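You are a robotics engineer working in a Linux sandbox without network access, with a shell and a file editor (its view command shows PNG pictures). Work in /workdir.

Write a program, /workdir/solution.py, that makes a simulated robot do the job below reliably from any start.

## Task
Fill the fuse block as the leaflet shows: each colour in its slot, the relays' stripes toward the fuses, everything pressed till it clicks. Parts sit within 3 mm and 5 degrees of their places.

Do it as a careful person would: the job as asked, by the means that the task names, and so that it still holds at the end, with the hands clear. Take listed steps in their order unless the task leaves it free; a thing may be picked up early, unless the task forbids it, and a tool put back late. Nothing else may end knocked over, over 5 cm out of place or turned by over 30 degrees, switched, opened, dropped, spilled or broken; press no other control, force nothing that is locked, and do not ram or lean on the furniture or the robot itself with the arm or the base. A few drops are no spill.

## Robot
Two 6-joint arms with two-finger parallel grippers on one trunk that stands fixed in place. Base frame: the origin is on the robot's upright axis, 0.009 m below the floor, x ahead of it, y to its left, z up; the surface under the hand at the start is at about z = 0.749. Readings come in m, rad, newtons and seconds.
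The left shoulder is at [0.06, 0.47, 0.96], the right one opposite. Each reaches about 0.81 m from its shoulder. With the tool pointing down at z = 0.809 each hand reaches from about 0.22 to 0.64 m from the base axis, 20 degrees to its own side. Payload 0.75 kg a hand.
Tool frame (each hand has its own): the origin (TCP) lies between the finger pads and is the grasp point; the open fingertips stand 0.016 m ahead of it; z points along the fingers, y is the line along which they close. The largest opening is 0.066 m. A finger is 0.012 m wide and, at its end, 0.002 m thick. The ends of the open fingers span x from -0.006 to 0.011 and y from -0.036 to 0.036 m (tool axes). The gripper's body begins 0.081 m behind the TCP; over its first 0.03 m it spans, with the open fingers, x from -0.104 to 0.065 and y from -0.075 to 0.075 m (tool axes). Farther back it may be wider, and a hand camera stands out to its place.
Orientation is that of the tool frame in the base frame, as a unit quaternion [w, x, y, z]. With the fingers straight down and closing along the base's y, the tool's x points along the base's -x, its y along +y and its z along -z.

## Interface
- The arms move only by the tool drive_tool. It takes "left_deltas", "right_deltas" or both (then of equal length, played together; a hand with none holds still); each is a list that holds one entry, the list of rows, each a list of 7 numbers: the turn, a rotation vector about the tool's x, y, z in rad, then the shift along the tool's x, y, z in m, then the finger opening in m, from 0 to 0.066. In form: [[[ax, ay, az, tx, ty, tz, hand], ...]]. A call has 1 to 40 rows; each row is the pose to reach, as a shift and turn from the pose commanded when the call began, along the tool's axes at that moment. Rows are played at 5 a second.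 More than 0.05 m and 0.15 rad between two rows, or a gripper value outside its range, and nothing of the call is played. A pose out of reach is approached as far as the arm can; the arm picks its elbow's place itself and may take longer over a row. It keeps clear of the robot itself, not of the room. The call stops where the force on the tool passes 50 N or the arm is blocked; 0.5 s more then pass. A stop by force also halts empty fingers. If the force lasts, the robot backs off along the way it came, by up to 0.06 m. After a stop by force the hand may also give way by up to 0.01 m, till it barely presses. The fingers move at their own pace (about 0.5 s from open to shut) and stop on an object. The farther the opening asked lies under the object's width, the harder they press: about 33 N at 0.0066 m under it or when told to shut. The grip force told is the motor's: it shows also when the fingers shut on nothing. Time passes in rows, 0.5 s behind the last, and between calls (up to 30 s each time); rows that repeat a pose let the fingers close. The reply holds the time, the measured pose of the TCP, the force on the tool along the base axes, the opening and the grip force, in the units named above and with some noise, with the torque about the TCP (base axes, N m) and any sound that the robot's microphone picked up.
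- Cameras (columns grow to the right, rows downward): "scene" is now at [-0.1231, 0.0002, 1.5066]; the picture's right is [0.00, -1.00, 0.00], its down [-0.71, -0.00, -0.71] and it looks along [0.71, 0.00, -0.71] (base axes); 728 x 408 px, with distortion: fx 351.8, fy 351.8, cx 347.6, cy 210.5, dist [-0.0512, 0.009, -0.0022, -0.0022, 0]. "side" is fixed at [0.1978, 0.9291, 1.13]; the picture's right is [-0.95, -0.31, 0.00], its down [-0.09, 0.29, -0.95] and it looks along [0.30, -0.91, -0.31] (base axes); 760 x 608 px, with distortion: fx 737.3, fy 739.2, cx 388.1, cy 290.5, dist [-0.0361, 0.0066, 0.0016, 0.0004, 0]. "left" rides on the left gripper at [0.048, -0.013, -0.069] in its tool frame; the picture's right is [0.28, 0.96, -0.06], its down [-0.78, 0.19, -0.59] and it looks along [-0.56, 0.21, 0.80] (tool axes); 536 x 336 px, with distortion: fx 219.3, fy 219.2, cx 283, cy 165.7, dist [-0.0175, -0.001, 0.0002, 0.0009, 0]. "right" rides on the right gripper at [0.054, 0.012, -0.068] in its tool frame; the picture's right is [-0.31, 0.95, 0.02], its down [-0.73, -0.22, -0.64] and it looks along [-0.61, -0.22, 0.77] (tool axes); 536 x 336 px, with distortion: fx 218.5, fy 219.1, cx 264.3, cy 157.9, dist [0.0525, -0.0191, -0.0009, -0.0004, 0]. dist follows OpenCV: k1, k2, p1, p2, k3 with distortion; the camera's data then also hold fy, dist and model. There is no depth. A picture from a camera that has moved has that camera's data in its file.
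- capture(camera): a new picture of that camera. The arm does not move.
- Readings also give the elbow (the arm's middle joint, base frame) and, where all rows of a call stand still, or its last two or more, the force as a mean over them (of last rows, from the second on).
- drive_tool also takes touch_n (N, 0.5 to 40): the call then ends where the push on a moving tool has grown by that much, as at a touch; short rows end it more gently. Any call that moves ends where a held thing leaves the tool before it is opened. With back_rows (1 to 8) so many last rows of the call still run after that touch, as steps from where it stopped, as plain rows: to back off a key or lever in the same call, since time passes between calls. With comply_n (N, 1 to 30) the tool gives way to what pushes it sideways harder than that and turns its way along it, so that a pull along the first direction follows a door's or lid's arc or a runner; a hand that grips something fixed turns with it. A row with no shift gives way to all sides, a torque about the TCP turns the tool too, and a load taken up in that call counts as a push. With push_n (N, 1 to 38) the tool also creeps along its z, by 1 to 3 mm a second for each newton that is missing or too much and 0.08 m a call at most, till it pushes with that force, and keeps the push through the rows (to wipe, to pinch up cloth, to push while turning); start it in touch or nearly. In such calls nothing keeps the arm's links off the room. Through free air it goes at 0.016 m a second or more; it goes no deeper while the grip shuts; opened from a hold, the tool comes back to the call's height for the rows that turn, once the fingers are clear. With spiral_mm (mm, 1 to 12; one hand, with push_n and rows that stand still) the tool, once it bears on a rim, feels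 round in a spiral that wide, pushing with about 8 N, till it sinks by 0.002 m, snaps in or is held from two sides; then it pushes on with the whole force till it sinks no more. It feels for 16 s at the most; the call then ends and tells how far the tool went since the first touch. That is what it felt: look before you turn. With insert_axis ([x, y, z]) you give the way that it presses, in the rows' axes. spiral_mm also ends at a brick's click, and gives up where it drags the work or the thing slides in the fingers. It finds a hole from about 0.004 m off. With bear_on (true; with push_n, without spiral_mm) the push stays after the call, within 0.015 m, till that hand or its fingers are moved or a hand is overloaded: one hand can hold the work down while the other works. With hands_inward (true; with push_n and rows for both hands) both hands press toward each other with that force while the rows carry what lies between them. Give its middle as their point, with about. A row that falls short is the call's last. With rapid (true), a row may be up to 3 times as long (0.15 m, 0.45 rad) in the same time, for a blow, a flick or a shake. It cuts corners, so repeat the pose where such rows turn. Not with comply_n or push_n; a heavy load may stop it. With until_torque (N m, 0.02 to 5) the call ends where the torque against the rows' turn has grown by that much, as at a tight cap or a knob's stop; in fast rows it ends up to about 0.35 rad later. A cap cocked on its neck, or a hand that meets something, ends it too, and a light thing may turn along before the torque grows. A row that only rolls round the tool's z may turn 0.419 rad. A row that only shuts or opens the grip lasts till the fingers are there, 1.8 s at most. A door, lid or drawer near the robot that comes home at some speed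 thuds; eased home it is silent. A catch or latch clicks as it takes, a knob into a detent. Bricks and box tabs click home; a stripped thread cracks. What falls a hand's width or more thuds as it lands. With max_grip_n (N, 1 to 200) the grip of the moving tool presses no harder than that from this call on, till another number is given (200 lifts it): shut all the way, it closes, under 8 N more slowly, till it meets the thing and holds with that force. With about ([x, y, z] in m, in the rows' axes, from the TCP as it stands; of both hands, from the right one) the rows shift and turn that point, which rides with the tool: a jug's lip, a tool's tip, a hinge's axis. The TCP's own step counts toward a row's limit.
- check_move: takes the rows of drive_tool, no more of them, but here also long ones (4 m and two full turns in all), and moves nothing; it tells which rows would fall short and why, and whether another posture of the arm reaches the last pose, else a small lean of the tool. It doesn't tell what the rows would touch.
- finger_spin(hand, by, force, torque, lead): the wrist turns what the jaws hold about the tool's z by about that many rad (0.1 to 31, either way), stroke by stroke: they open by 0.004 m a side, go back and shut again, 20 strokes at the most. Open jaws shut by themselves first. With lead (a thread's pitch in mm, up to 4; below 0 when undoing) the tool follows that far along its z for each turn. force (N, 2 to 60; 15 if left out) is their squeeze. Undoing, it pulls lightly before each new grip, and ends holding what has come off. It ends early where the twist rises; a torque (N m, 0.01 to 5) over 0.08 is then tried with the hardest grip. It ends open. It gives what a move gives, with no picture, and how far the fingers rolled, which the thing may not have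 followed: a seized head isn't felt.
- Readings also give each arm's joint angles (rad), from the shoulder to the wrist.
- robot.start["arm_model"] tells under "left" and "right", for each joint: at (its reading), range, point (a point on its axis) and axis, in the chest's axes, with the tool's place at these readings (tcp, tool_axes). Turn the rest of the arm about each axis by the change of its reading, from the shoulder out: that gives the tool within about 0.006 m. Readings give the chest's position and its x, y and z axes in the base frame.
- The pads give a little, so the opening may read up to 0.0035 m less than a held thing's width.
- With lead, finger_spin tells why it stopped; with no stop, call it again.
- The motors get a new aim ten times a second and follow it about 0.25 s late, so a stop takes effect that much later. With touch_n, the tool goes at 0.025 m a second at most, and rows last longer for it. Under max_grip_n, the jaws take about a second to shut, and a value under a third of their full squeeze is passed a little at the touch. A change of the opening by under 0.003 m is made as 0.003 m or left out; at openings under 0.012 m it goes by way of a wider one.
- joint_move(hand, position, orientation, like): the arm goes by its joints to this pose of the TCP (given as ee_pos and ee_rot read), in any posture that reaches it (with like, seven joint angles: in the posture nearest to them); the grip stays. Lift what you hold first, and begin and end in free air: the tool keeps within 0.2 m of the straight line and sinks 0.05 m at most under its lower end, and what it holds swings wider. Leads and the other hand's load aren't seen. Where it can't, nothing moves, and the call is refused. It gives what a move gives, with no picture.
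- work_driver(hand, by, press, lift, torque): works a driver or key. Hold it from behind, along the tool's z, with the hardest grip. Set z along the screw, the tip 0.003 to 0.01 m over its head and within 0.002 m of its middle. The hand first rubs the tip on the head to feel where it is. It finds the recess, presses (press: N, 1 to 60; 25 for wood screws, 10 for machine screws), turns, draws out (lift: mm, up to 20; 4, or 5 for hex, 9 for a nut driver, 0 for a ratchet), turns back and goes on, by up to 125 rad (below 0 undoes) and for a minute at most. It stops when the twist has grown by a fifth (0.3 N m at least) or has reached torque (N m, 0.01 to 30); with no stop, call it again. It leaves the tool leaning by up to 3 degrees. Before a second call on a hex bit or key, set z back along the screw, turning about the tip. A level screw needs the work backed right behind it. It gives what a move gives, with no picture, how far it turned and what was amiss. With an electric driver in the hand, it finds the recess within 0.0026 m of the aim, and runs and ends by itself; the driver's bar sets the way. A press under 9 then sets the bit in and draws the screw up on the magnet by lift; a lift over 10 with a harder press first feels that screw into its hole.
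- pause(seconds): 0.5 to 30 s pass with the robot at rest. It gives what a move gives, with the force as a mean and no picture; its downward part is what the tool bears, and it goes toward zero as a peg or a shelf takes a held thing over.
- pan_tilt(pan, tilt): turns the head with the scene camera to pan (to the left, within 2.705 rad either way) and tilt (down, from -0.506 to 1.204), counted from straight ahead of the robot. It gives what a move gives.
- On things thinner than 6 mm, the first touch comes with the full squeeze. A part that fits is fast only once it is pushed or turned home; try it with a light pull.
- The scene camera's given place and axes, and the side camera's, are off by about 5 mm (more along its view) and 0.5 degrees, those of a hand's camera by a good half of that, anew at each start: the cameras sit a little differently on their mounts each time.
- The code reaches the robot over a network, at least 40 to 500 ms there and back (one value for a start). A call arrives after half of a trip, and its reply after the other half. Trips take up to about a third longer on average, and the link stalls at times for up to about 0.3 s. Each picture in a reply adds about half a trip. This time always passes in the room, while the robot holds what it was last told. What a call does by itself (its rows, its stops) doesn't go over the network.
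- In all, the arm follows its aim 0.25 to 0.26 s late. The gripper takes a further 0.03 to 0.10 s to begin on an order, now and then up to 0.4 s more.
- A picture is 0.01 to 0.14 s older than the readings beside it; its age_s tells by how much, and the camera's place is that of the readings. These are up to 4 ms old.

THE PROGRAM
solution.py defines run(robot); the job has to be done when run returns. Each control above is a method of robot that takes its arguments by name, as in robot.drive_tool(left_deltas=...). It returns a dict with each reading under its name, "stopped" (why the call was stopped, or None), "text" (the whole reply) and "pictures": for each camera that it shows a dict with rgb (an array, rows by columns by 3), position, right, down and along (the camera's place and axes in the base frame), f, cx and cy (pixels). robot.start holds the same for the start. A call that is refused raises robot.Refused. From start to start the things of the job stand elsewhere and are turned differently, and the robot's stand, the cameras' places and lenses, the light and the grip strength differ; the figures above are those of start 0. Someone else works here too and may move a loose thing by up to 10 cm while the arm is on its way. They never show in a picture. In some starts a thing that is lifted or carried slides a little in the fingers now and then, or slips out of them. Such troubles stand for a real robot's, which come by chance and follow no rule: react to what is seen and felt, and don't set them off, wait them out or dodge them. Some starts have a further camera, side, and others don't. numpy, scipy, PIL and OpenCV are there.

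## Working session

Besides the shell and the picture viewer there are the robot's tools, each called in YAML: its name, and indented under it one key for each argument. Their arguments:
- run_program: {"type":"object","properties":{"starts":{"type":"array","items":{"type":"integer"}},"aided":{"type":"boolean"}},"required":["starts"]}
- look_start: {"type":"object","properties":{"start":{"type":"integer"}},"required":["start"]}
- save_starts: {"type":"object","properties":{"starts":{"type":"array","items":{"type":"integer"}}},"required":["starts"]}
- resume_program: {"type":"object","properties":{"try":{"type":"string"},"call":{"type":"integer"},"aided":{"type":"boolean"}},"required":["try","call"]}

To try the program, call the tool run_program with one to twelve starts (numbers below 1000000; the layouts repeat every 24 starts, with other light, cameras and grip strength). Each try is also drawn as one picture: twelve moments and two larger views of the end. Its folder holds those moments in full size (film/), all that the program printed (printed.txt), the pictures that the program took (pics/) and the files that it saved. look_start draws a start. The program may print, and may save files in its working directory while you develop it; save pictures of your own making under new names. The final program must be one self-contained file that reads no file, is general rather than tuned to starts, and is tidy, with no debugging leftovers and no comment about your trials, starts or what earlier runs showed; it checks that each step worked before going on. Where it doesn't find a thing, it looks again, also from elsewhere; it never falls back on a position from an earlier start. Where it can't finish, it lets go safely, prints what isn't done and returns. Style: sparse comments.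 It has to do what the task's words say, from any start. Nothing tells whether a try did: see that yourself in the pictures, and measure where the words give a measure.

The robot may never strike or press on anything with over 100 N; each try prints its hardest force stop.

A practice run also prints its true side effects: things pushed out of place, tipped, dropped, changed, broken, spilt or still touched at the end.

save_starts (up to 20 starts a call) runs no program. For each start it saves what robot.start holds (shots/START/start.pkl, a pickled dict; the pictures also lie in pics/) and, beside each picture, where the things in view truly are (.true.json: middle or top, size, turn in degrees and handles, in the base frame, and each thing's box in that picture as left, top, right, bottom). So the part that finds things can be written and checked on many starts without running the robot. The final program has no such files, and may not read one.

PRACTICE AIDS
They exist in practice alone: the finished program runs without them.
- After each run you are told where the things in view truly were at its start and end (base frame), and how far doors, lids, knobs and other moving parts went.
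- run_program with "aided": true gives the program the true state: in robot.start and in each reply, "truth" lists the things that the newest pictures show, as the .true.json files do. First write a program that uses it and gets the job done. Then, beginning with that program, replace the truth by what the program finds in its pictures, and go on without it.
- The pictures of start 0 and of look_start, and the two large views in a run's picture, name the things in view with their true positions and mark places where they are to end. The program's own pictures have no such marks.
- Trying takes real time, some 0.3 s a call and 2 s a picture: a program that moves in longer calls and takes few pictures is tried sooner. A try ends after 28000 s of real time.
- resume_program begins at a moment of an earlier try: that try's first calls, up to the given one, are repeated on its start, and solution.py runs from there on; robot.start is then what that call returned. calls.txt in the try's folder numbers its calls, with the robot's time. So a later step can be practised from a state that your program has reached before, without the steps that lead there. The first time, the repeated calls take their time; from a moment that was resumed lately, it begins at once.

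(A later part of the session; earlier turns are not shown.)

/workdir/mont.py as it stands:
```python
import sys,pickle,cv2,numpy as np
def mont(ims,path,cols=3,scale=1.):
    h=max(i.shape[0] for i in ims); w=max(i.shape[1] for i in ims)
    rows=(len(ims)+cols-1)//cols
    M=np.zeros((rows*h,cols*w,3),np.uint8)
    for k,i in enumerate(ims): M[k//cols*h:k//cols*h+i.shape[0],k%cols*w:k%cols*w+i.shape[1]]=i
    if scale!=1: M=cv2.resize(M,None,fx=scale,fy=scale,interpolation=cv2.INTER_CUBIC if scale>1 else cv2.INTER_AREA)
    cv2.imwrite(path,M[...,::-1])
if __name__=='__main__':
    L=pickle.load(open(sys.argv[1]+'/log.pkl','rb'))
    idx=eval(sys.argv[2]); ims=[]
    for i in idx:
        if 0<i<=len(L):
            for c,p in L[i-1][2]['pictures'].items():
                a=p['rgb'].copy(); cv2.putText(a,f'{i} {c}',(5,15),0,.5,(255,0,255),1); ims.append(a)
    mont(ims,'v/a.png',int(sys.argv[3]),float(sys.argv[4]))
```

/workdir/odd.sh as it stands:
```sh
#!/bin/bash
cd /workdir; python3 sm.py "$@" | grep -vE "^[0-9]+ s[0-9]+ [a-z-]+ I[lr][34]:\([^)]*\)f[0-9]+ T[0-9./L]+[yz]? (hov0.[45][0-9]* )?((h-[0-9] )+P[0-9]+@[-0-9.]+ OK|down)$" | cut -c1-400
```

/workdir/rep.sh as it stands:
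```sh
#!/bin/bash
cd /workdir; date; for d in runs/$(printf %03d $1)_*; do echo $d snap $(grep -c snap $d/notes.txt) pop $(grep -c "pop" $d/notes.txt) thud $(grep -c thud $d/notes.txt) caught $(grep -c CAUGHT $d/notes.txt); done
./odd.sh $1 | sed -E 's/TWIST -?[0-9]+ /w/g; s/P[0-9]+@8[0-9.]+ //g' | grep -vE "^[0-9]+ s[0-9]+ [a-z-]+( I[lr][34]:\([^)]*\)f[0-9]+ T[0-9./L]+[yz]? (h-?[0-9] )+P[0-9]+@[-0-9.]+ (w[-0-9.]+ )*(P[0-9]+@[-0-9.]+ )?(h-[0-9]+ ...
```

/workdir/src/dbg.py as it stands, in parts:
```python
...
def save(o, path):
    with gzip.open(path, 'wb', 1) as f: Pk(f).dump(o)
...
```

run_program:
  starts: [1030,1031,1032,1033,1034,1035]

```text
start 1030: the program ran to its end; ended at 1772 s after 867 calls; force stops 0; side effects: none; picture: runs/058_start1030/film.png
truly, at the start (base frame, m): fuse block middle [0.569, 0.017, 0.779], turned -97.0 degrees; cube relay middle [0.446, -0.262, 0.767], turned 65.0 degrees; cube relay middle [0.553, -0.258, 0.773], turned 113.0 degrees; cube relay middle [0.535, -0.186, 0.773], turned 121.0 degrees; cube relay middle [0.521, -0.351, 0.759], turned -161.0 degrees; cube relay middle [0.645, -0.302, 0.759], turned -51.0 degrees; flasher can middle [0.599, -0.383, 0.76], turned 14.0 degrees; blade fuse middle [0.55, 0.407, 0.749], turned 106.0 degrees; blade fuse middle [0.301, 0.158, 0.749], turned 157.0 degrees; blade fuse middle [0.676, 0.21, 0.753], turned 109.0 degrees; blade fuse middle [0.399, 0.425, 0.749], turned 67.0 degrees; blade fuse middle [0.458, 0.045, 0.749], turned -19.0 degrees; blade fuse middle [0.484, 0.248, 0.749], turned 70.0 degrees; blade fuse middle [0.575, 0.306, 0.772], turned -88.0 degrees; blade fuse middle [0.619, 0.308, 0.772], turned -88.0 degrees; blade fuse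 middle [0.643, 0.45, 0.749], turned -140.0 degrees
truly, at the end (base frame, m): fuse block middle [0.569, 0.017, 0.779], turned -97.0 degrees; cube relay middle [0.611, 0.035, 0.803], turned -97.0 degrees; cube relay middle [0.601, -0.054, 0.803], turned -97.0 degrees; cube relay middle [0.606, -0.01, 0.803], turned -97.0 degrees; cube relay middle [0.622, 0.124, 0.803], turned -97.0 degrees; cube relay middle [0.616, 0.08, 0.803], turned -97.0 degrees; flasher can middle [0.596, -0.099, 0.806], turned 83.0 degrees; blade fuse middle [0.525, 0.0, 0.8], turned 83.0 degrees; blade fuse middle [0.571, 0.085, 0.8], turned 83.0 degrees; blade fuse middle [0.519, -0.045, 0.8], turned 83.0 degrees; blade fuse middle [0.53, 0.045, 0.8], turned 83.0 degrees; blade fuse middle [0.555, -0.049, 0.8], turned 83.0 degrees; blade fuse middle [0.55, -0.094, 0.8], turned 83.0 degrees; blade fuse middle [0.54, 0.134, 0.8], turned 83.0 degrees; blade fuse middle [0.535, 0.089, 0.8], turned -97.0 degrees; blade fuse middle [0.56, -0.004, 0.801], turned 83.0 degrees
18 of 18 parts are seated.
steps 27

start 1031: the program ran to its end; ended at 1659 s after 963 calls; force stops 0; side effects: none; picture: runs/058_start1031/film.png
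truly, at the start (base frame, m): fuse block middle [0.564, 0.026, 0.782], turned -93.0 degrees; cube relay middle [0.623, -0.35, 0.764], turned -65.0 degrees; cube relay middle [0.559, -0.255, 0.777], turned 37.0 degrees; cube relay middle [0.555, -0.2, 0.777], turned -34.0 degrees; cube relay middle [0.667, -0.283, 0.766], turned 24.0 degrees; cube relay middle [0.502, -0.293, 0.77], turned 10.0 degrees; flasher can middle [0.446, -0.28, 0.763], turned -160.0 degrees; blade fuse middle [0.66, 0.33, 0.753], turned -20.0 degrees; blade fuse middle [0.386, 0.113, 0.753], turned 47.0 degrees; blade fuse middle [0.349, 0.268, 0.753], turned 130.0 degrees; blade fuse middle [0.515, 0.436, 0.753], turned -156.0 degrees; blade fuse middle [0.363, 0.374, 0.753], turned 105.0 degrees; blade fuse middle [0.425, 0.425, 0.753], turned 84.0 degrees; blade fuse middle [0.48, 0.287, 0.775], turned -80.0 degrees; blade fuse middle [0.524, 0.295, 0.775], turned -80.0 degrees; blade fuse middle [0.567, 0.422, 0.753], turned -100.0 degrees
truly, at the end (base frame, m): fuse block middle [0.563, 0.024, 0.782], turned -95.0 degrees; cube relay middle [0.601, -0.002, 0.807], turned -95.0 degrees; cube relay middle [0.597, -0.047, 0.806], turned -95.0 degrees; cube relay middle [0.605, 0.042, 0.806], turned -96.0 degrees; cube relay middle [0.613, 0.132, 0.807], turned -96.0 degrees; cube relay middle [0.609, 0.087, 0.806], turned -94.0 degrees; flasher can middle [0.593, -0.092, 0.809], turned -95.0 degrees; blade fuse middle [0.519, 0.006, 0.803], turned 85.0 degrees; blade fuse middle [0.547, -0.088, 0.803], turned 85.0 degrees; blade fuse middle [0.515, -0.039, 0.803], turned 85.0 degrees; blade fuse middle [0.555, 0.002, 0.803], turned 85.0 degrees; blade fuse middle [0.551, -0.043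, 0.803], turned 85.0 degrees; blade fuse middle [0.563, 0.092, 0.803], turned 85.0 degrees; blade fuse middle [0.523, 0.05, 0.803], turned 85.0 degrees; blade fuse middle [0.528, 0.095, 0.803], turned -95.0 degrees; blade fuse middle [0.532, 0.14, 0.804], turned 85.0 degrees
A step failed: the part slipped out
A step failed: out of reach
18 of 18 parts are seated.
steps 29

start 1032: the program ran to its end; ended at 1602 s after 899 calls; force stops 0; side effects: none; picture: runs/058_start1032/film.png
truly, at the start (base frame, m): fuse block middle [0.497, 0.038, 0.783], turned -88.0 degrees; cube relay middle [0.457, -0.374, 0.763], turned 73.0 degrees; cube relay middle [0.469, 0.372, 0.777], turned 151.0 degrees; cube relay middle [0.478, 0.318, 0.777], turned 45.0 degrees; cube relay middle [0.377, -0.257, 0.763], turned 149.0 degrees; cube relay middle [0.529, -0.125, 0.765], turned -76.0 degrees; flasher can middle [0.652, -0.326, 0.764], turned 25.0 degrees; blade fuse middle [0.514, 0.453, 0.753], turned 159.0 degrees; blade fuse middle [0.351, 0.415, 0.753], turned 6.0 degrees; blade fuse middle [0.681, 0.342, 0.753], turned 148.0 degrees; blade fuse middle [0.403, 0.211, 0.758], turned 84.0 degrees; blade fuse middle [0.387, 0.043, 0.753], turned -170.0 degrees; blade fuse middle [0.543, 0.215, 0.753], turned 173.0 degrees; blade fuse middle [0.517, -0.293, 0.776], turned -92.0 degrees; blade fuse middle [0.49, -0.285, 0.774], turned 99.0 degrees; blade fuse middle [0.709, 0.283, 0.753], turned 21.0 degrees
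truly, at the end (base frame, m): fuse block middle [0.497, 0.038, 0.783], turned -88.0 degrees; cube relay middle [0.533, 0.152, 0.807], turned -88.0 degrees; cube relay middle [0.534, 0.107, 0.807], turned -88.0 degrees; cube relay middle [0.536, 0.062, 0.807], turned -86.0 degrees; cube relay middle [0.537, 0.017, 0.807], turned -88.0 degrees; cube relay middle [0.539, -0.028, 0.807], turned -88.0 degrees; flasher can middle [0.541, -0.073, 0.81], turned -89.0 degrees; blade fuse middle [0.487, 0.151, 0.804], turned 92.0 degrees; blade fuse middle [0.488, 0.106, 0.804], turned 92.0 degrees; blade fuse middle [0.457, -0.031, 0.804], turned 92.0 degrees; blade fuse middle [0.454, 0.059, 0.804], turned 92.0 degrees; blade fuse middle [0.452, 0.104, 0.804], turned 92.0 degrees; blade fuse middle [0.495, -0.075, 0.804], turned 92.0 degrees; blade fuse middle [0.492, 0.015, 0.804], turned -88.0 degrees; blade fuse middle [0.493, -0.03, 0.804], turned 92.0 degrees; blade fuse middle [0.451, 0.149, 0.804], turned 92.0 degrees
A step failed: the fingers did not get down round the part
18 of 18 parts are seated.
steps 28

start 1033: the program ran to its end; ended at 1897 s after 883 calls; force stops 0; side effects: none; picture: runs/058_start1033/film.png
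truly, at the start (base frame, m): fuse block middle [0.467, 0.027, 0.767], turned -108.0 degrees; cube relay middle [0.511, -0.395, 0.747], turned -164.0 degrees; cube relay middle [0.511, -0.243, 0.761], turned -80.0 degrees; cube relay middle [0.51, -0.188, 0.761], turned -92.0 degrees; cube relay middle [0.564, -0.387, 0.747], turned 154.0 degrees; cube relay middle [0.615, -0.228, 0.752], turned 1.0 degrees; flasher can middle [0.389, -0.256, 0.748], turned -34.0 degrees; blade fuse middle [0.585, 0.481, 0.737], turned -50.0 degrees; blade fuse middle [0.407, 0.295, 0.737], turned 160.0 degrees; blade fuse middle [0.676, 0.413, 0.737], turned -153.0 degrees; blade fuse middle [0.479, 0.408, 0.737], turned -12.0 degrees; blade fuse middle [0.59, 0.417, 0.737], turned 100.0 degrees; blade fuse middle [0.73, 0.351, 0.737], turned -156.0 degrees; blade fuse middle [0.533, 0.336, 0.76], turned -157.0 degrees; blade fuse middle [0.556, 0.293, 0.76], turned -91.0 degrees; blade fuse middle [0.512, 0.461, 0.737], turned 58.0 degrees
truly, at the end (base frame, m): fuse block middle [0.467, 0.027, 0.767], turned -108.0 degrees; cube relay middle [0.54, 0.121, 0.79], turned -109.0 degrees; cube relay middle [0.484, -0.05, 0.79], turned -108.0 degrees; cube relay middle [0.512, 0.036, 0.791], turned -109.0 degrees; cube relay middle [0.499, -0.007, 0.791], turned -108.0 degrees; cube relay middle [0.526, 0.079, 0.791], turned -108.0 degrees; flasher can middle [0.471, -0.093, 0.794], turned -110.0 degrees; blade fuse middle [0.421, 0.019, 0.788], turned 72.0 degrees; blade fuse middle [0.483, 0.093, 0.788], turned 72.0 degrees; blade fuse middle [0.407, -0.024, 0.788], turned 72.0 degrees; blade fuse middle [0.462, 0.147, 0.788], turned 72.0 degrees; blade fuse middle [0.449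, 0.104, 0.788], turned 72.0 degrees; blade fuse middle [0.427, -0.078, 0.788], turned 72.0 degrees; blade fuse middle [0.455, 0.008, 0.788], turned 72.0 degrees; blade fuse middle [0.441, -0.035, 0.788], turned -108.0 degrees; blade fuse middle [0.435, 0.062, 0.788], turned 72.0 degrees
A step failed: the part is not where it was seen
18 of 18 parts are seated.
steps 29

start 1034: the program ran to its end; ended at 66 s after 31 calls; force stops 0; side effects: none; picture: runs/058_start1034/film.png
truly, at the start (base frame, m): fuse block middle [0.495, -0.103, 0.782], turned -99.0 degrees; cube relay middle [0.33, -0.284, 0.762], turned -161.0 degrees; cube relay middle [0.445, -0.376, 0.777], turned 27.0 degrees; cube relay middle [0.456, -0.322, 0.777], turned -101.0 degrees; cube relay middle [0.367, -0.486, 0.762], turned 85.0 degrees; cube relay middle [0.363, -0.228, 0.762], turned -57.0 degrees; flasher can middle [0.278, -0.419, 0.763], turned 2.0 degrees; blade fuse middle [0.416, 0.289, 0.752], turned 61.0 degrees; blade fuse middle [0.718, 0.255, 0.752], turned -50.0 degrees; blade fuse middle [0.497, 0.335, 0.752], turned 136.0 degrees; blade fuse middle [0.621, 0.309, 0.752], turned 169.0 degrees; blade fuse middle [0.43, 0.115, 0.755], turned -121.0 degrees; blade fuse middle [0.596, 0.256, 0.755], turned -151.0 degrees; blade fuse middle [0.521, 0.166, 0.775], turned -99.0 degrees; blade fuse middle [0.565, 0.159, 0.775], turned -99.0 degrees; blade fuse middle [0.303, -0.06, 0.752], turned -82.0 degrees
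truly, at the end (base frame, m): fuse block middle [0.495, -0.103, 0.782], turned -99.0 degrees; cube relay middle [0.33, -0.284, 0.762], turned -161.0 degrees; cube relay middle [0.445, -0.376, 0.777], turned 27.0 degrees; cube relay middle [0.456, -0.322, 0.777], turned -101.0 degrees; cube relay middle [0.367, -0.486, 0.762], turned 85.0 degrees; cube relay middle [0.363, -0.228, 0.762], turned -57.0 degrees; flasher can middle [0.278, -0.419, 0.763], turned 2.0 degrees; blade fuse middle [0.416, 0.289, 0.752], turned 61.0 degrees; blade fuse middle [0.718, 0.255, 0.752], turned -50.0 degrees; blade fuse middle [0.497, 0.335, 0.752], turned 136.0 degrees; blade fuse middle [0.621, 0.309, 0.752], turned 169.0 degrees; blade fuse middle [0.43, 0.115, 0.755], turned -121.0 degrees; blade fuse middle [0.596, 0.256, 0.755], turned -151.0 degrees; blade fuse middle [0.521, 0.166, 0.775], turned -99.0 degrees; blade fuse middle [0.565, 0.159, 0.775], turned -99.0 degrees; blade fuse middle [0.303, -0.06, 0.752], turned -82.0 degrees
A step failed: the block or the leaflet was not found
A step failed: the block or the leaflet was not found
A step failed: the block or the leaflet was not found
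Not done: the relay in row 1, place 1.
Not done: the relay in row 1, place 2.
Not done: the relay in row 1, place 3.
Not done: the relay in row 1, place 4.
Not done: the relay in row 1, place 5.
Not done: the can in row 1, place 6.
Not done: the fuse in row 2, place 1.
Not done: the fuse in row 2, place 2.
Not done: the fuse in row 2, place 3.
Not done: the fuse in row 2, place 4.
Not done: the fuse in row 2, place 5.
Not done: the fuse in row 2, place 6.
Not done: the fuse in row 3, place 1.
Not done: the fuse in row 3, place 2.
Not done: the fuse in row 3, place 3.
Not done: the fuse in row 3, place 4.
Not done: the fuse in row 3, place 5.
Not done: the cap in row 3, place 6.
0 of 18 parts are seated.
steps 0

start 1035: the program ran to its end; ended at 1392 s after 777 calls; force stops 0; side effects: none; picture: runs/058_start1035/film.png
truly, at the start (base frame, m): fuse block middle [0.498, -0.033, 0.769], turned -103.0 degrees; cube relay middle [0.395, -0.375, 0.749], turned 62.0 degrees; cube relay middle [0.501, 0.254, 0.764], turned -85.0 degrees; cube relay middle [0.525, 0.319, 0.764], turned -148.0 degrees; cube relay middle [0.439, 0.308, 0.757], turned 121.0 degrees; cube relay middle [0.663, -0.28, 0.749], turned -37.0 degrees; flasher can middle [0.373, -0.31, 0.75], turned -142.0 degrees; blade fuse middle [0.345, 0.107, 0.739], turned -7.0 degrees; blade fuse middle [0.512, 0.423, 0.739], turned -40.0 degrees; blade fuse middle [0.268, 0.264, 0.739], turned 73.0 degrees; blade fuse middle [0.402, 0.364, 0.739], turned 135.0 degrees; blade fuse middle [0.294, -0.018, 0.739], turned -32.0 degrees; blade fuse middle [0.56, 0.146, 0.739], turned 67.0 degrees; blade fuse middle [0.48, -0.308, 0.762], turned -90.0 degrees; blade fuse middle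 [0.524, -0.308, 0.762], turned -90.0 degrees; blade fuse middle [0.685, 0.321, 0.739], turned 162.0 degrees
truly, at the end (base frame, m): fuse block middle [0.498, -0.033, 0.769], turned -103.0 degrees; cube relay middle [0.542, -0.021, 0.793], turned -103.0 degrees; cube relay middle [0.552, 0.023, 0.793], turned -103.0 degrees; cube relay middle [0.562, 0.067, 0.793], turned -104.0 degrees; cube relay middle [0.531, -0.065, 0.793], turned -103.0 degrees; cube relay middle [0.521, -0.108, 0.793], turned -105.0 degrees; flasher can middle [0.511, -0.152, 0.796], turned -106.0 degrees; blade fuse middle [0.518, 0.078, 0.79], turned 77.0 degrees; blade fuse middle [0.507, 0.034, 0.79], turned 77.0 degrees; blade fuse middle [0.497, -0.01, 0.79], turned 77.0 degrees; blade fuse middle [0.462, -0.002, 0.79], turned 77.0 degrees; blade fuse middle [0.472, 0.042, 0.79], turned 77.0 degrees; blade fuse middle [0.466, -0.142, 0.79], turned 77.0 degrees; blade fuse middle [0.486, -0.055, 0.791], turned -103.0 degrees; blade fuse middle [0.476, -0.098, 0.79], turned -103.0 degrees; blade fuse middle [0.482, 0.086, 0.79], turned 77.0 degrees
18 of 18 parts are seated.
steps 24
```

```bash
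cd /workdir && ./rep.sh 58 | cut -c1-260
```

```text
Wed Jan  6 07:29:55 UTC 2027
runs/058_start1030 snap 18 pop 0 thud 0 caught 0
runs/058_start1031 snap 18 pop 0 thud 0 caught 0
runs/058_start1032 snap 18 pop 0 thud 0 caught 0
runs/058_start1033 snap 18 pop 0 thud 0 caught 0
runs/058_start1034 snap 0 pop 0 thud 0 caught 0
runs/058_start1035 snap 18 pop 0 thud 0 caught 0
## runs/058_start1030 852 1735.0 ==== seat 0 relay black cpu 354 wall 2320 rss 474
82 s5 whi-can Ir3:white-can(0.60,-0.38,t90,w0.92)>Nonef0 stock stock
274 s4 whi-relay Ir3:(0.55,-0.26,t0,w0.92)f40 T6.1/54/54 held0.36f46 h-1 h-3 P20@1.4 OK
## runs/058_start1031 947 1627.5 ==== seat 0 relay black cpu 667 wall 2730 rss 491
82 s5 whi-can Ir3:(0.43,-0.28,t90,w0.88)f0 T0.4/45/47 h-2 h-10 P27@0.3 OK
114 s3 bla-relay Ir3:(0.62,-0.35,t92,w0.77)f7 T10.8/39/50/L8 h-1 h-2 h-3 P27@9.1 w8.7 w8.3 h-2 FAILED h-2 h-4 P20@7.8 w6.7 w6.7 P33@6.1 held0.49f17 h-5 FAILED h-2 h-5 P20@5.3 w5.4 w4.6 P33@4.1 h-7 TAMP 0.82 f21 TAMPED True [4. 4. 0.4] OK
339 s0 bla-relay Ir3:(0.66,-0.29,t88,w0.81)f54 T18.5/19/90z # drive_tool ['stopped in row 5 (right hand): the held thing left the tool; the commanded pose is now the measured one'] TROUBLE the part has turned in the fingers TROUBLE the part slipped out
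357 s0 bla-relay Il3:black-relay(0.27,0.00,t89,w0.81)>Nonef58 stock stock
379 s0 bla-relay # drive_tool ["right hand out of reach, approached as far as the arm can: row 5 (row 5: the arm would meet the robot's body; short stock
427 s0 bla-relay Ir3:(0.68,-0.29,t90,w0.89)f61 T18.0/12/90/L12 held0.39f65 down
861 s12 yel-fuse Il3:(0.55,0.43,t90,w0.89)f156 T2.4/43/47 TROUBLE out of reach
911 s17 red-cap Ir3:red-cap(0.72,-0.26,t0,w0.92)>Nonef167 stock
## runs/058_start1032 884 1571.7 ==== seat 0 relay black cpu 362 wall 2278 rss 487
131 s3 bla-relay Ir3:(0.38,-0.26,t90,w0.89)f12 T2.4/36/54 h-4 P33@-10.5 SLID TAMP 0.79 f19 TAMPED True [ 0.9 3.2 -0.2] OK
173 s4 whi-relay Ir3:(0.53,-0.13,t91,w0.83)f20 T5.7/31/60 held0.17f26 h-4 P27@-1.2 OK
240 s1 whi-relay Il3:(0.47,0.37,t1,w0.94)f34 T0.5/19/20 h3 h2 h2 h2 FAILED h1 h1 h0 h0 FAILED held0.49f44 h6 FAILED TROUBLE the part would not go in down
300 s1 whi-relay Il3:(0.27,-0.00,t0,w1.04)f45 T0.6/20/20 h-2 h-3 P33@-6.5 SLID OK
355 s0 bla-relay Il3:(0.27,-0.00,t90,w0.91)f58 T0.5/52/38 h-2 h-3 P33@-6.0 SLID OK
587 s15 blu-fuse Ir4:(0.50,-0.23,t73,w0.76)f112 T2.7/14/60 TROUBLE the fingers did not get down round the part
606 s15 blu-fuse Ir4:(0.50,-0.23,t53,w0.82)f117 T0.9/7/60 b0 h-3 h-5 P20@-1.3 OK
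## runs/058_start1033 868 1863.6 ==== seat 0 relay black cpu 578 wall 2792 rss 462
82 s5 whi-can Ir3:(0.39,-0.26,t90,w0.80)f0 T0.4/43/47 hov0.06 TROUBLE the part is not where it was seen
90 s5 whi-can Ir3:white-can(0.39,-0.26,t90,w0.80)>Nonef4 stock stock
110 s5 whi-can Ir5:(0.57,-0.27,t90,w0.35)f7 stock stock
134 s5 whi-can Ir3:(0.33,-0.21,t90,w0.76)f12 T0.6/33/60 h-2 h-2 h-1 P12@10.3 w10.4 w9.2 w8.4 TROUBLE out of reach down
168 s5 whi-can Ir3:(0.27,0.00,t90,w0.70)f19 T0.6/33/60 h-1 h-3 w0.4 OK
200 s3 bla-relay Ir3:(0.57,-0.39,t89,w0.90)f26 T3.6/30/54/L7 h-1 h-2 w4.1 P38@-0.0 OK
270 s1 whi-relay Ir3:(0.61,-0.23,t97,w0.87)f40 T15.7/15/80/L18 held0.35f44 down
## runs/058_start1034 []
## runs/058_start1035 762 1362.5 ==== seat 0 relay black cpu 307 wall 1901 rss 444
313 s8 ora-fuse tight way -15.2 tight way -7.7 Il3:(0.27,0.27,t90,w0.90)f53 T1.5/52/38 h-2 h-4 P27@1.0 OK
```

```bash
cd /workdir && cat runs/058_start1034/notes.txt | cut -c1-220 | head -80; cat runs/058_start1034/printed.txt | head -30; ls runs/058_start1034/pics | head -60
```

```text
7 8.6 leaflet 0.8722553443171023
7 8.6 outline 0.24 [ 499.   -96.9    0.1   -0.     0.  1441.4]
10 16.1 leaflet 0.8705551789574102
10 16.1 outline 0.24 [ 499.7  -98.9   -0.2   -0.     0.  1440.3]
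13 23.4 leaflet 0.8704427210994448
13 23.4 outline 0.25 [ 499.8  -96.3   -0.    -0.     0.  1431.7]
13 23.4 TROUBLE the block or the leaflet was not found 
16 30.0 leaflet 0.8720478375902977
16 30.0 outline 0.25 [ 499.1  -97.     0.3   -0.    -0.  1415.1]
19 37.2 leaflet 0.8702228411959987
19 37.2 outline 0.24 [ 498.9  -98.4    0.1   -0.     0.  1420.4]
22 44.4 leaflet 0.8733879416525877
22 44.4 outline 0.24 [ 500.   -96.     0.2   -0.    -0.  1421. ]
22 44.4 TROUBLE the block or the leaflet was not found 
25 50.9 leaflet 0.8722120309147539
25 50.9 outline 0.3 [ 523.8   95.2    0.3    0.     0.  1457.3]
28 58.2 leaflet 0.8704304859784024
28 58.2 outline 0.24 [ 499.3  -98.6    0.1   -0.     0.  1420.6]
31 65.2 leaflet 0.8723942889198484
31 65.2 outline 0.25 [ 499.7  -96.2    0.1   -0.    -0.  1413.5]
31 65.2 TROUBLE the block or the leaflet was not found 
A step failed: the block or the leaflet was not found
A step failed: the block or the leaflet was not found
A step failed: the block or the leaflet was not found
Not done: the relay in row 1, place 1.
Not done: the relay in row 1, place 2.
Not done: the relay in row 1, place 3.
Not done: the relay in row 1, place 4.
Not done: the relay in row 1, place 5.
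Not done: the can in row 1, place 6.
Not done: the fuse in row 2, place 1.
Not done: the fuse in row 2, place 2.
Not done: the fuse in row 2, place 3.
Not done: the fuse in row 2, place 4.
Not done: the fuse in row 2, place 5.
Not done: the fuse in row 2, place 6.
Not done: the fuse in row 3, place 1.
Not done: the fuse in row 3, place 2.
Not done: the fuse in row 3, place 3.
Not done: the fuse in row 3, place 4.
Not done: the fuse in row 3, place 5.
Not done: the cap in row 3, place 6.
0 of 18 parts are seated.
steps 0
000_left.json
000_left.png
000_right.json
000_right.png
000_scene.json
000_scene.png
000_side.json
000_side.png
008_scene.json
008_scene.png
012_scene.json
012_scene.png
016_scene.json
016_scene.png
020_scene.json
020_scene.png
024_scene.json
024_scene.png
028_scene.json
028_scene.png
032_scene.json
032_scene.png
036_scene.json
036_scene.png
040_scene.json
040_scene.png
```

```bash
cd /workdir && cat src/40_rig.py
```

```text
# ---------------------------------------------------------------- the robot in its room

LEAFLET = Shape([slab(210, 148.5, (-2, 0)), slab((73, 196), (-115, -57), (0.4, 0.5))], 0.012)
LEAFLET_PANEL = LEAFLET.solids[1].mean(0)
LEAFLET_SLOPE, LEAFLET_HEIGHT = 60 * DEG, 0.136
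EASEL = Shape([slab(212, 152, (-12, 2)), slab(150, 150, (-120, 0))], 0.1)
PANELS = {(-135, 36): 1, (0, 36): 0.5, (135, 36): 0.5, (-135, -92): 0.5, (0, -84): 1, (135, -86): 1}
SUPPORT_GIVE, STANDING = 0.0025, [0.01, 0.01, 0.001, 1e-4, 1e-4, 0.1]
TOOL_TURNS = np.concatenate([tool_turn(*(grid(np.arange(0, 360, 15), np.arange(0, 81, 10)) * DEG).T, on_top)
                             for on_top in (True, False)])


def unmoved(A, B):
    return norm(A[:2, 3] - B[:2, 3]) < 0.012 and abs(A[:3, 0] @ B[:3, 0]) > np.cos(4 * DEG)


class Rig:
    """The arms, the cameras and what stands around them, with one filter over all their errors."""

    def __init__(self, robot):
        self.robot = robot
        self.arms = [Arm(robot, "left"), Arm(robot, "right")]
        self.arms[1].partner, self.arms[0].partner = self.arms
        n = len(ARM_SPREAD)
        # The block's place and turn, then the errors of the scene camera and of each arm.
        self.state = np.zeros(10 + 2 * n)
        self.share = {arm: slice(10 + i * n, 10 + (i + 1) * n) for i, arm in enumerate(self.arms)}
        for arm in self.arms:
            arm.error = self.state[self.share[arm]]
        self.forget()

    def forget(self):
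        self.state[:], self.state[2] = 0, 0.74 + BLOCK_HEIGHT
        self.doubt = np.diag(np.r_[0, 0, 0.015, 0, [0.005, 0.005, 0.01] + [0.01] * 3, ARM_SPREAD, ARM_SPREAD] ** 2)
        self.leaflet, self.trays, self.parts, self.seated = None, [], [], {}
        self.greys = collections.defaultdict(list)

    @property
    def table(self):
        return self.state[2] - BLOCK_HEIGHT

    def block(self, state=None):
        state = self.state if state is None else state
        return pose(rot_z(state[3]), state[:3])

    def camera(self, view, state=None):
        state = self.state if state is None else state
        if view.arm is None:
            return view.given @ nudge(state[4:10])
        error = state[self.share[view.arm]]
        return view.arm.tool(view.q, error) @ view.arm.eye(error)

    def snap(self, arm=None):
        name = arm.name if arm else "scene"
        reply = self.robot.capture(camera=name)
        view = View(reply["pictures"][name])
        if arm:
            arm.listen(reply)
            arm.q = arm.joints(view.given @ inv(arm.mount))
        view.arm, view.q = arm, arm and arm.q
        view.T, view.grey = self.camera(view), np.median(self.greys[arm] or [view.grey], 0)
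        if arm:
            for side, i in itertools.product((1, -1), range(len(FINGER) - 1)):
                view.cover(view.hidden, (finger_points(FINGER[i:i + 2, 0]) + [0, arm.width / 2, 0]) * [1, side, 1], arm.eye())
            view.hidden = cv2.dilate(view.hidden, np.ones((5, 5), np.uint8))
        return view

    def learn(self, misses, noise, gate=np.inf):
        """A Kalman step on misses(state), which should be zero; False if they are too unlikely."""
        state = self.state.copy()
        for _ in range(2):
            r, H = jacobian(lambda x: misses(state + x), len(state))
            r = r + H @ (self.state - state)
            spread = H @ self.doubt @ H.T + noise
            gain = np.linalg.solve(spread, H @ self.doubt).T
            state = self.state - gain @ r
        self.surprise = r @ np.linalg.solve(spread, r)
        if self.surprise > gate:
            return False
        self.state[:] = state
        self.doubt -= gain @ H @ self.doubt
        self.doubt = (self.doubt + self.doubt.T) / 2
        return True

    def unsettle_block(self, by):
        self.doubt[[0, 1, 3], [0, 1, 3]] += np.array([by, by, 6 * by]) ** 2

    def see_block(self, view, held=(), guesses=()):
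        """Measures the block's print in a view, where it is thought to be or at the guesses; returns the patches found."""
        seated = [apply(T, kind.shape.solids[0]) for kind, T in self.seated.values()]
        blocks, reaches = [self.block()] * 2 + list(guesses), [(5, 3)] + [(20, 5, 3) if view.arm else (4, 3)] * (1 + len(guesses))
        bodies = [seated + [apply(inv(block), body) for body in held] for block in blocks]
        tracks = [track_block(view, inv(block) @ view.T, *rest) for block, *rest in zip(blocks, bodies, reaches)]
        (T, noise, count), block = max(zip(tracks, blocks), key=lambda track: track[0][2])
        self.unsettle_block(0.0002)
        if count:
            count *= self.learn_block(view, T, noise, block if count >= 7 and (len(guesses) or held) else None)
        elif not len(guesses):
            points, pixels, _ = match_print(view, inv(block) @ view.T, bodies[0], 5)
            if len(points) > 1:
                count = len(points) * self.learn(
                    lambda state: (view.project(apply(self.block(state), points), self.camera(view, state)) - pixels).ravel(),
                    0.4 * np.eye(pixels.size), 3 * pixels.size)
        view.T = self.camera(view)
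        if count > (12 if view.arm else 6) and not self.seated and not held:
            pixels = view.project(apply(self.block(), BARE_TOP))
            self.greys[view.arm].append(np.median(sample(view.rgb, pixels)[view.shows(pixels)], 0))
        return count

    def learn_block(self, view, T, noise, elsewhere):
        """Takes in a camera's pose in the block's frame; the block may have moved only if a new place is given."""
        def misses(state):
            return gap(self.block(state) @ T, self.camera(view, state))

        noise = noise + np.diag([0.0003] * 3 + [0.0015] * 3) ** 2
        if self.learn(misses, noise, 35):
            return True
        if elsewhere is None:
            return False
        before = self.state.copy(), self.doubt.copy()
        self.state[[0, 1, 3]] = *elsewhere[:2, 3], heading(elsewhere[:3, 0])
        self.unsettle_block(0.03)
        if self.learn(misses, noise, 60):
            return True
        self.state[:], self.doubt = before
        return False

    def scan_block(self, view):
        """Like see_block, for a block that may be some centimetres off, or the other way round while it is empty."""
        around = pose(HALF_TURNS[:1 if self.trays else 2, None], grid((-0.03, 0, 0.03), (-0.03, 0, 0.03), [0]))
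        return self.see_block(view, guesses=self.block() @ around.reshape(-1, 4, 4))

    def search_block(self, view, centre, reach, turns):
        """Finds the block in an overview by its outline and its dull top."""
        tiles = grid(*[np.arange(-reach, reach + MM, 0.06)] * 2, turns)
        poses = pose(rot_z(tiles[:, 2]), np.insert(tiles[:, :2] + centre, 2, self.state[2], 1))
        shifts = grid(np.arange(-30, 30, 5), np.arange(-30, 30, 5), [0]) * MM
        scores = np.concatenate([rate(BLOCK, [view], chunk, shifts) for chunk in np.array_split(poses, len(poses) // 50)])
        fits = []
        for T in shifted(poses, shifts[scores.argmax(1)])[np.argsort(-scores.max(1))[:30]]:
            T, share = refine(BLOCK, [view], T, STANDING)
            _, a, b = sample(view.lab, view.project(apply(T, grid(range(-135, 136, 10), range(-60, 61, 10), [0]) * MM))).T
            free = in_sight(apply(T, SEATS) * 2 - view.T[:3, 3], view.T[:3, 3], LEAFLET.boxes(self.leaflet)).mean()
            fits.append((share * free * ramp(np.mean(np.hypot(a, b) < 12), -0.5, 1) + 0.06 * unmoved(T, self.block()), T))
        share, T = max(fits, key=lambda fit: fit[0])
        note("outline", round(share, 2), mm(gap(self.block(), T)))
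        if share > 0.3 and not unmoved(T, self.block()):
            self.state[[0, 1, 3]] = *T[:2, 3], heading(T[:3, 0])
            self.unsettle_block(0.02)
        return share > 0.3

    def search_leaflet(self, view):
        """Finds the leaflet by its six panels, then by its outline."""
        points = grid(np.arange(-204, 205, 12), np.arange(-140, 141, 14), [0]) * MM
        pattern = -sum(shade * (abs(points[:, :2] / MM - centre) < [57, 29]).all(1) for centre, shade in PANELS.items())
        pattern = unit(pattern - pattern.mean())
        light = cv2.GaussianBlur(view.lab[..., 0], (0, 0), 2)
        tries = grid(np.arange(0.55, 0.95, 0.025), np.arange(-0.45, 0.46, 0.025), np.arange(-140, -39, 10) * DEG)
        for size in (1, 0.4, 0):
            poses = pose(rot_z(tries[:, 2]) @ rot_x(LEAFLET_SLOPE), np.insert(tries[:, :2], 2, self.table + LEAFLET_HEIGHT, 1))
            seen = np.concatenate([sample(light, view.project(apply(chunk, points))) for chunk in np.array_split(poses, 30)])
            score = unit(seen - seen.mean(1, keepdims=True)) @ pattern
            tries = tries[score.argmax()] + grid(*[range(-3, 4)] * 3) * [0.008, 0.008, 0.05] * size
        note("leaflet", score.max())
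        if score.max() > 0.55:
            self.leaflet = refine(LEAFLET, [view], poses[score.argmax()], [0.02, 0.02, 0.004, 0.01, 0.02, 0.1])[0]
        return self.leaflet is not None

    def fit_standing(self, shape, T, views, turns):
        """Fits a big thing that stands on the table near T to the views that show most of it."""
        points = apply(T, shape.points)
        views = sorted(views, key=lambda view: -np.mean(view.shows(view.project(points)) & (view.depth(points) > 0.03)))[:4]
        poses = pose(rot_z(turns * DEG) @ T[:3, :3], T[:3, 3])
        shifts = grid(np.arange(-30, 31, 3), np.arange(-30, 31, 3), [0]) * MM
        i, j = divmod(np.concatenate([rate(shape, views, U[None], shifts) for U in poses]).argmax(), len(shifts))
        return refine(shape, views, shifted(poses[i], shifts[j]), STANDING, boxes=BLOCK.boxes(self.block()))

    def fit_leaflet(self, views):
        T = pose(rot_z(heading(self.leaflet[:3, 0])) @ rot_x(LEAFLET_SLOPE), [*self.leaflet[:2, 3], self.table + LEAFLET_HEIGHT])
        self.leaflet = self.fit_standing(LEAFLET, T, views, np.arange(-8, 9))[0]

    def filled(self):
        """Boxes round the seated parts."""
        return [kind.body.boxes(self.block() @ T)[0] for kind, T in self.seated.values()]

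    def fixtures(self, give=0.0):
        """Boxes round everything but the loose parts."""
        boxes = [(pose(p=[0, 0, 0.78]), np.array([0.2, 0.62, 0.06])), (pose(p=[1.04, 0, 0.9]), np.array([0.2, 1, 0.15]))]
        boxes += BLOCK.boxes(self.block()) + self.filled()
        for shape, T in self.trays:
            boxes += shape.boxes(shifted(T, -UP * give))[:1] + shape.boxes(T)[1:]
        boxes.append((self.block() @ pose(p=SEATS[-1]), np.array([0.003, 0.003, STUD_HEIGHT])))
        if self.leaflet is not None:
            boxes += EASEL.boxes(self.leaflet)
        return boxes

    def obstacles(self, but=None):
        boxes = self.fixtures(SUPPORT_GIVE) + [box for part in self.parts if part is not but for box in part.kind.shape.boxes(part.T)]
        if but and but.kind is FUSE and but.share < 0.6:  # it shows only in part, so a tray may lie on it
            boxes += [(shifted(U, UP * 0.003), half + 0.007) for shape, T in self.trays for U, half in shape.boxes(T)
                      if abs(apply(inv(T), but.T[:3, 3])).max() > 0.085]
        return boxes

    def clearance(self, balls, boxes, floor=None, enough=0.03):
        """The least distance of each set of balls from the boxes and the table."""
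        centres, radii = balls
        shape = centres.shape[:-2]
        centres = centres.reshape((-1,) + centres.shape[-2:]).astype(np.float32)
        room = np.minimum((centres[..., 2] - radii).min(-1) - (self.table if floor is None else floor), enough)
        low, high = ([centres[..., i] + side * np.float32(radii + enough) for i in range(3)] for side in (-1, 1))
        for T, half in boxes:
            span = abs(T[:3, :3]) @ half
            near = np.ones(centres.shape[:2], bool)
            for i in range(3):
                near &= (low[i] < float(T[i, 3] + span[i])) & (high[i] > float(T[i, 3] - span[i]))
            row, ball = np.nonzero(near)
            out = abs((centres[row, ball] - T[:3, 3]) @ T[:3, :3]) - half
            np.minimum.at(room, row, norm(np.maximum(out, 0)) + np.minimum(out.max(-1), 0) - radii[ball])
        return room.reshape(shape)

    def go(self, arm, q):
        """Swings an arm to a posture, as high over things as it takes."""
        boxes, ways = self.obstacles(), []
        held = apply(arm.hold.T, arm.hold.kind.shape.corners) if arm.hold else ()
        lifts = np.array([(0, 0, 0), (0, -0.12, 0.03), (0, -0.25, 0.1), (0, -0.45, 0.22), (0, -0.75, 0.45), (0, -1.1, 0.7)])
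        for a, b in sorted(itertools.product(np.pad(lifts, ((0, 0), (0, 3))), repeat=2), key=lambda ab: -ab[0][1] - ab[1][1]):
            knots = np.array([arm.q, arm.q + a, q + b, q])
            path = np.concatenate([np.linspace(u, v, n) for u, v, n in zip(knots, knots[1:], (6, 40, 6))])
            balls = arm.body(path, max(arm.width, arm.grip), held)
            room = self.clearance(balls, boxes, self.table + 0.035)
            start, end = (room[i] + 0.15 * norm(balls[0] - balls[0][i]).max(-1) - 0.004 for i in (0, -1))
            ways.append(((room - np.minimum(0.025, np.minimum(start, end))).min(), knots))
            if ways[-1][0] >= 0:
                break
        if max(way[0] for way in ways) < -0.005:
            note("    tight way", mm(max(way[0] for way in ways)))
        arm.swing(max(ways, key=lambda way: way[0])[1][1:], 0.7 if arm.hold else 1)

    def use(self, arm):
        """Parks every arm but this one."""
        for other in self.arms:
            if other is not arm and not other.parked:
                self.go(other, np.array([-0.35, -0.35, 1.85, 0, 1.3, other.q[5]]))
            other.parked = other is not arm

    def viewpoints(self, arm, target, distance, raised=0.15):
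        """Postures whose camera sees a point, a little above the picture's middle, and the directions it is seen from."""
        eye = arm.eye()
        T = pose(TOOL_TURNS, target - TOOL_TURNS @ apply(eye, unit(np.array([0, -raised, 1])) * distance))
        q, places = arm.solve(T), apply(T, eye[:3, 3])
        good = (arm.slack(q) > 0.06) & in_sight(target + UP * 0.004, places, self.fixtures())
        good[good] = self.clearance(arm.body(q[good], OPEN), self.obstacles(), self.table + (0.01 if self.trays else 0.04)) > 0.012
        bent = good & (q[:, 2] > 0.65 + 3 * abs(arm.error[4]))  # a stretched arm's readings are the least true
        good = bent if bent.sum() >= 20 else good
        return q[good], unit(places[good] - target)

    def look(self, arm, q):
        self.use(arm)
        if not arm.hold:
            arm.grip = OPEN
        self.go(arm, q)
        return self.snap(arm)

    def look_at(self, arm, target, distance, side=UP):
        """A view of a point from about this side, or None."""
        q, sight = self.viewpoints(arm, target, distance, 0.4)
        return self.look(arm, q[np.argmin(norm(sight - unit(side)) + 0.15 * abs(q - arm.q).max(1))]) if len(q) else None

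    def nearest_arm(self, point):
        return min(self.arms, key=lambda arm: norm(point - arm.shoulder))

    def overview(self, pan=0.0):
        self.use(None)
        self.robot.pan_tilt(pan=pan, tilt=0.9)
        self.robot.pause(seconds=0.5)
        return self.snap()

    def locate_block(self):
        for pan in (0, 0.3, -0.3):
            view = self.overview(pan + np.random.uniform(-0.04, 0.04))
            if (self.search_leaflet(view) and self.search_block(view, AREA.mean(0), 0.24, np.arange(0, 180, 3) * DEG)
                    and self.see_block(view, guesses=self.block() @ pose(HALF_TURNS[1:]))):
                return
        raise Trouble("the block or the leaflet was not found")

    def calibrate(self, arm):
        """Learns an arm's errors from the block's print, seen in postures that differ widely."""
        done, good = [], 0
        for distance in (0.2, 0.17, 0.15, 0.17, 0.14, 0.19) * 2:
            q, sight = self.viewpoints(arm, self.state[:3] - [0, 0.04 * arm.side, 0], distance, 0.3)
            if len(q) and good < 6:
                variety = norm((q[:, None] - done)[..., 3:] * [1, 1.5, 0.35]).min(1) if done else sight[:, 2]
                done.append(q[np.argmax(variety - 0.15 * abs(q - arm.q).max(1) - 10 * np.maximum(0, 0.75 - sight[:, 2]))])
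                view = self.look(arm, done[-1])
                count = good > 1 and self.see_block(view) or self.scan_block(view)
                good += count > 5
                note("calibrate", arm.name, count, round(self.surprise, 1))
        if good < 3:
            raise Trouble(f"the {arm.name} hand's camera does not find the block")

    def relocate_block(self, arm):
        """Finds the block again, from above it and if need be from the head."""
        for distance in (0.2, 0.23, 0.18):
            view = self.look_at(arm, self.state[:3], distance)
            if view and self.scan_block(view):
                return
            self.search_block(self.overview(), self.state[:2], 0.12, self.state[3] + np.arange(-36, 37, 3) * DEG)
        raise Trouble("the block was lost from sight")
```

```bash
cd /workdir && cat lib.py; python3 - <<'E'
from PIL import Image
a=Image.open('runs/058_start1034/pics/008_scene.png'); a.resize((a.width*2,a.height*2),Image.LANCZOS).save('v/a.png')
E
```

```text
import os; os.environ["OPENBLAS_NUM_THREADS"]="1"
import glob,json,sys
for f in sorted(glob.glob('/workdir/src/[1-9]*.py'))+['/workdir/src/dbg.py']: exec(compile(open(f).read(),f,'exec'))
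from mont import mont
S=[0,24,1,25,2,3,4,5,6,7,8,9,34,11,12,13,14,15,16,17,18,19,20,21,22,23]
def truth(s):
    T={}
    for f in glob.glob(f'/workdir/shots/{s}/pics/*.true.json'):
        for t in json.load(open(f))['things']: T[tuple(t['centre'])]=t
    return list(T.values())
def start(s): return pickle.load(open(f'/workdir/shots/{s}/start.pkl','rb'))
class Fake:
    def __init__(s,n): s.start=start(n) if isinstance(n,int) else n

import os
if os.path.exists('/workdir/v/a.png'): os.remove('/workdir/v/a.png')
RUNS={int(d.split('start')[1]):d for d in sorted(glob.glob('/workdir/runs/01[678]_*'))}
def data(s): return load(RUNS[s]+'/data.pkl')
def prep(s):
    D=data(s); rig=D['rig']
    for v in D['cal']+D['leaf']+D['survey']+[v for t,vs in D['close'] for v in vs]+[D['scene'],D['scene2']]: v.T=rig.camera(v)
    return D,rig
def pmap(f,xs):
    import multiprocessing as mp
    with mp.get_context('fork').Pool(2) as p: return p.map(f,xs,1)
cv2.setNumThreads(0)
def prep2(s):
    D,rig=prep(s); grey={}
    D['all']=D['cal']+D['leaf']+D['survey']+[v for t,vs in D['close'] for v in vs]+[D['scene'],D['scene2']]
    P=apply(rig.block(),grid((-90,-45,0,45,90),(-60,-50,-40,-25,-5,10,40,60),[0])*MM)
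    for arm in rig.arms+[None]:
        grey[arm]=np.median([np.median(sample(v.rgb,v.project(P))[v.shows(v.project(P))],0) for v in D['cal']+[D['scene']] if v.arm is arm],0)
    for v in D['all']: v.grey=grey[v.arm]
    f=f'/workdir/cache/trays{s}.pkl'
    if not os.path.exists(f): pickle.dump([(TRAYS.index(sh),T) for sh,T in find_trays(rig,D['scene'],D['survey'])],open(f,'wb'))
    rig.trays=[(TRAYS[i],T) for i,T in pickle.load(open(f,'rb'))]
    rig.cast=0.
    f=f'/workdir/cache/leaf{s}.pkl'
    if not os.path.exists(f): rig.fit_leaflet(D['survey']+D['leaf']+[D['scene']]); pickle.dump(rig.leaflet,open(f,'wb'))
    rig.leaflet=pickle.load(open(f,'rb'))
    return D,rig
PAL=np.array([(255,0,0),(255,128,0),(255,255,0),(0,255,0),(0,80,255),(200,0,255),(255,255,255)])
def pv(v): return np.clip(v.paints@PAL,0,255).astype(np.uint8)
def check(r,s,n): return Un(io.BytesIO(load(f'/workdir/runs/{r:03d}_start{s}/check.pkl')[n])).load()
```

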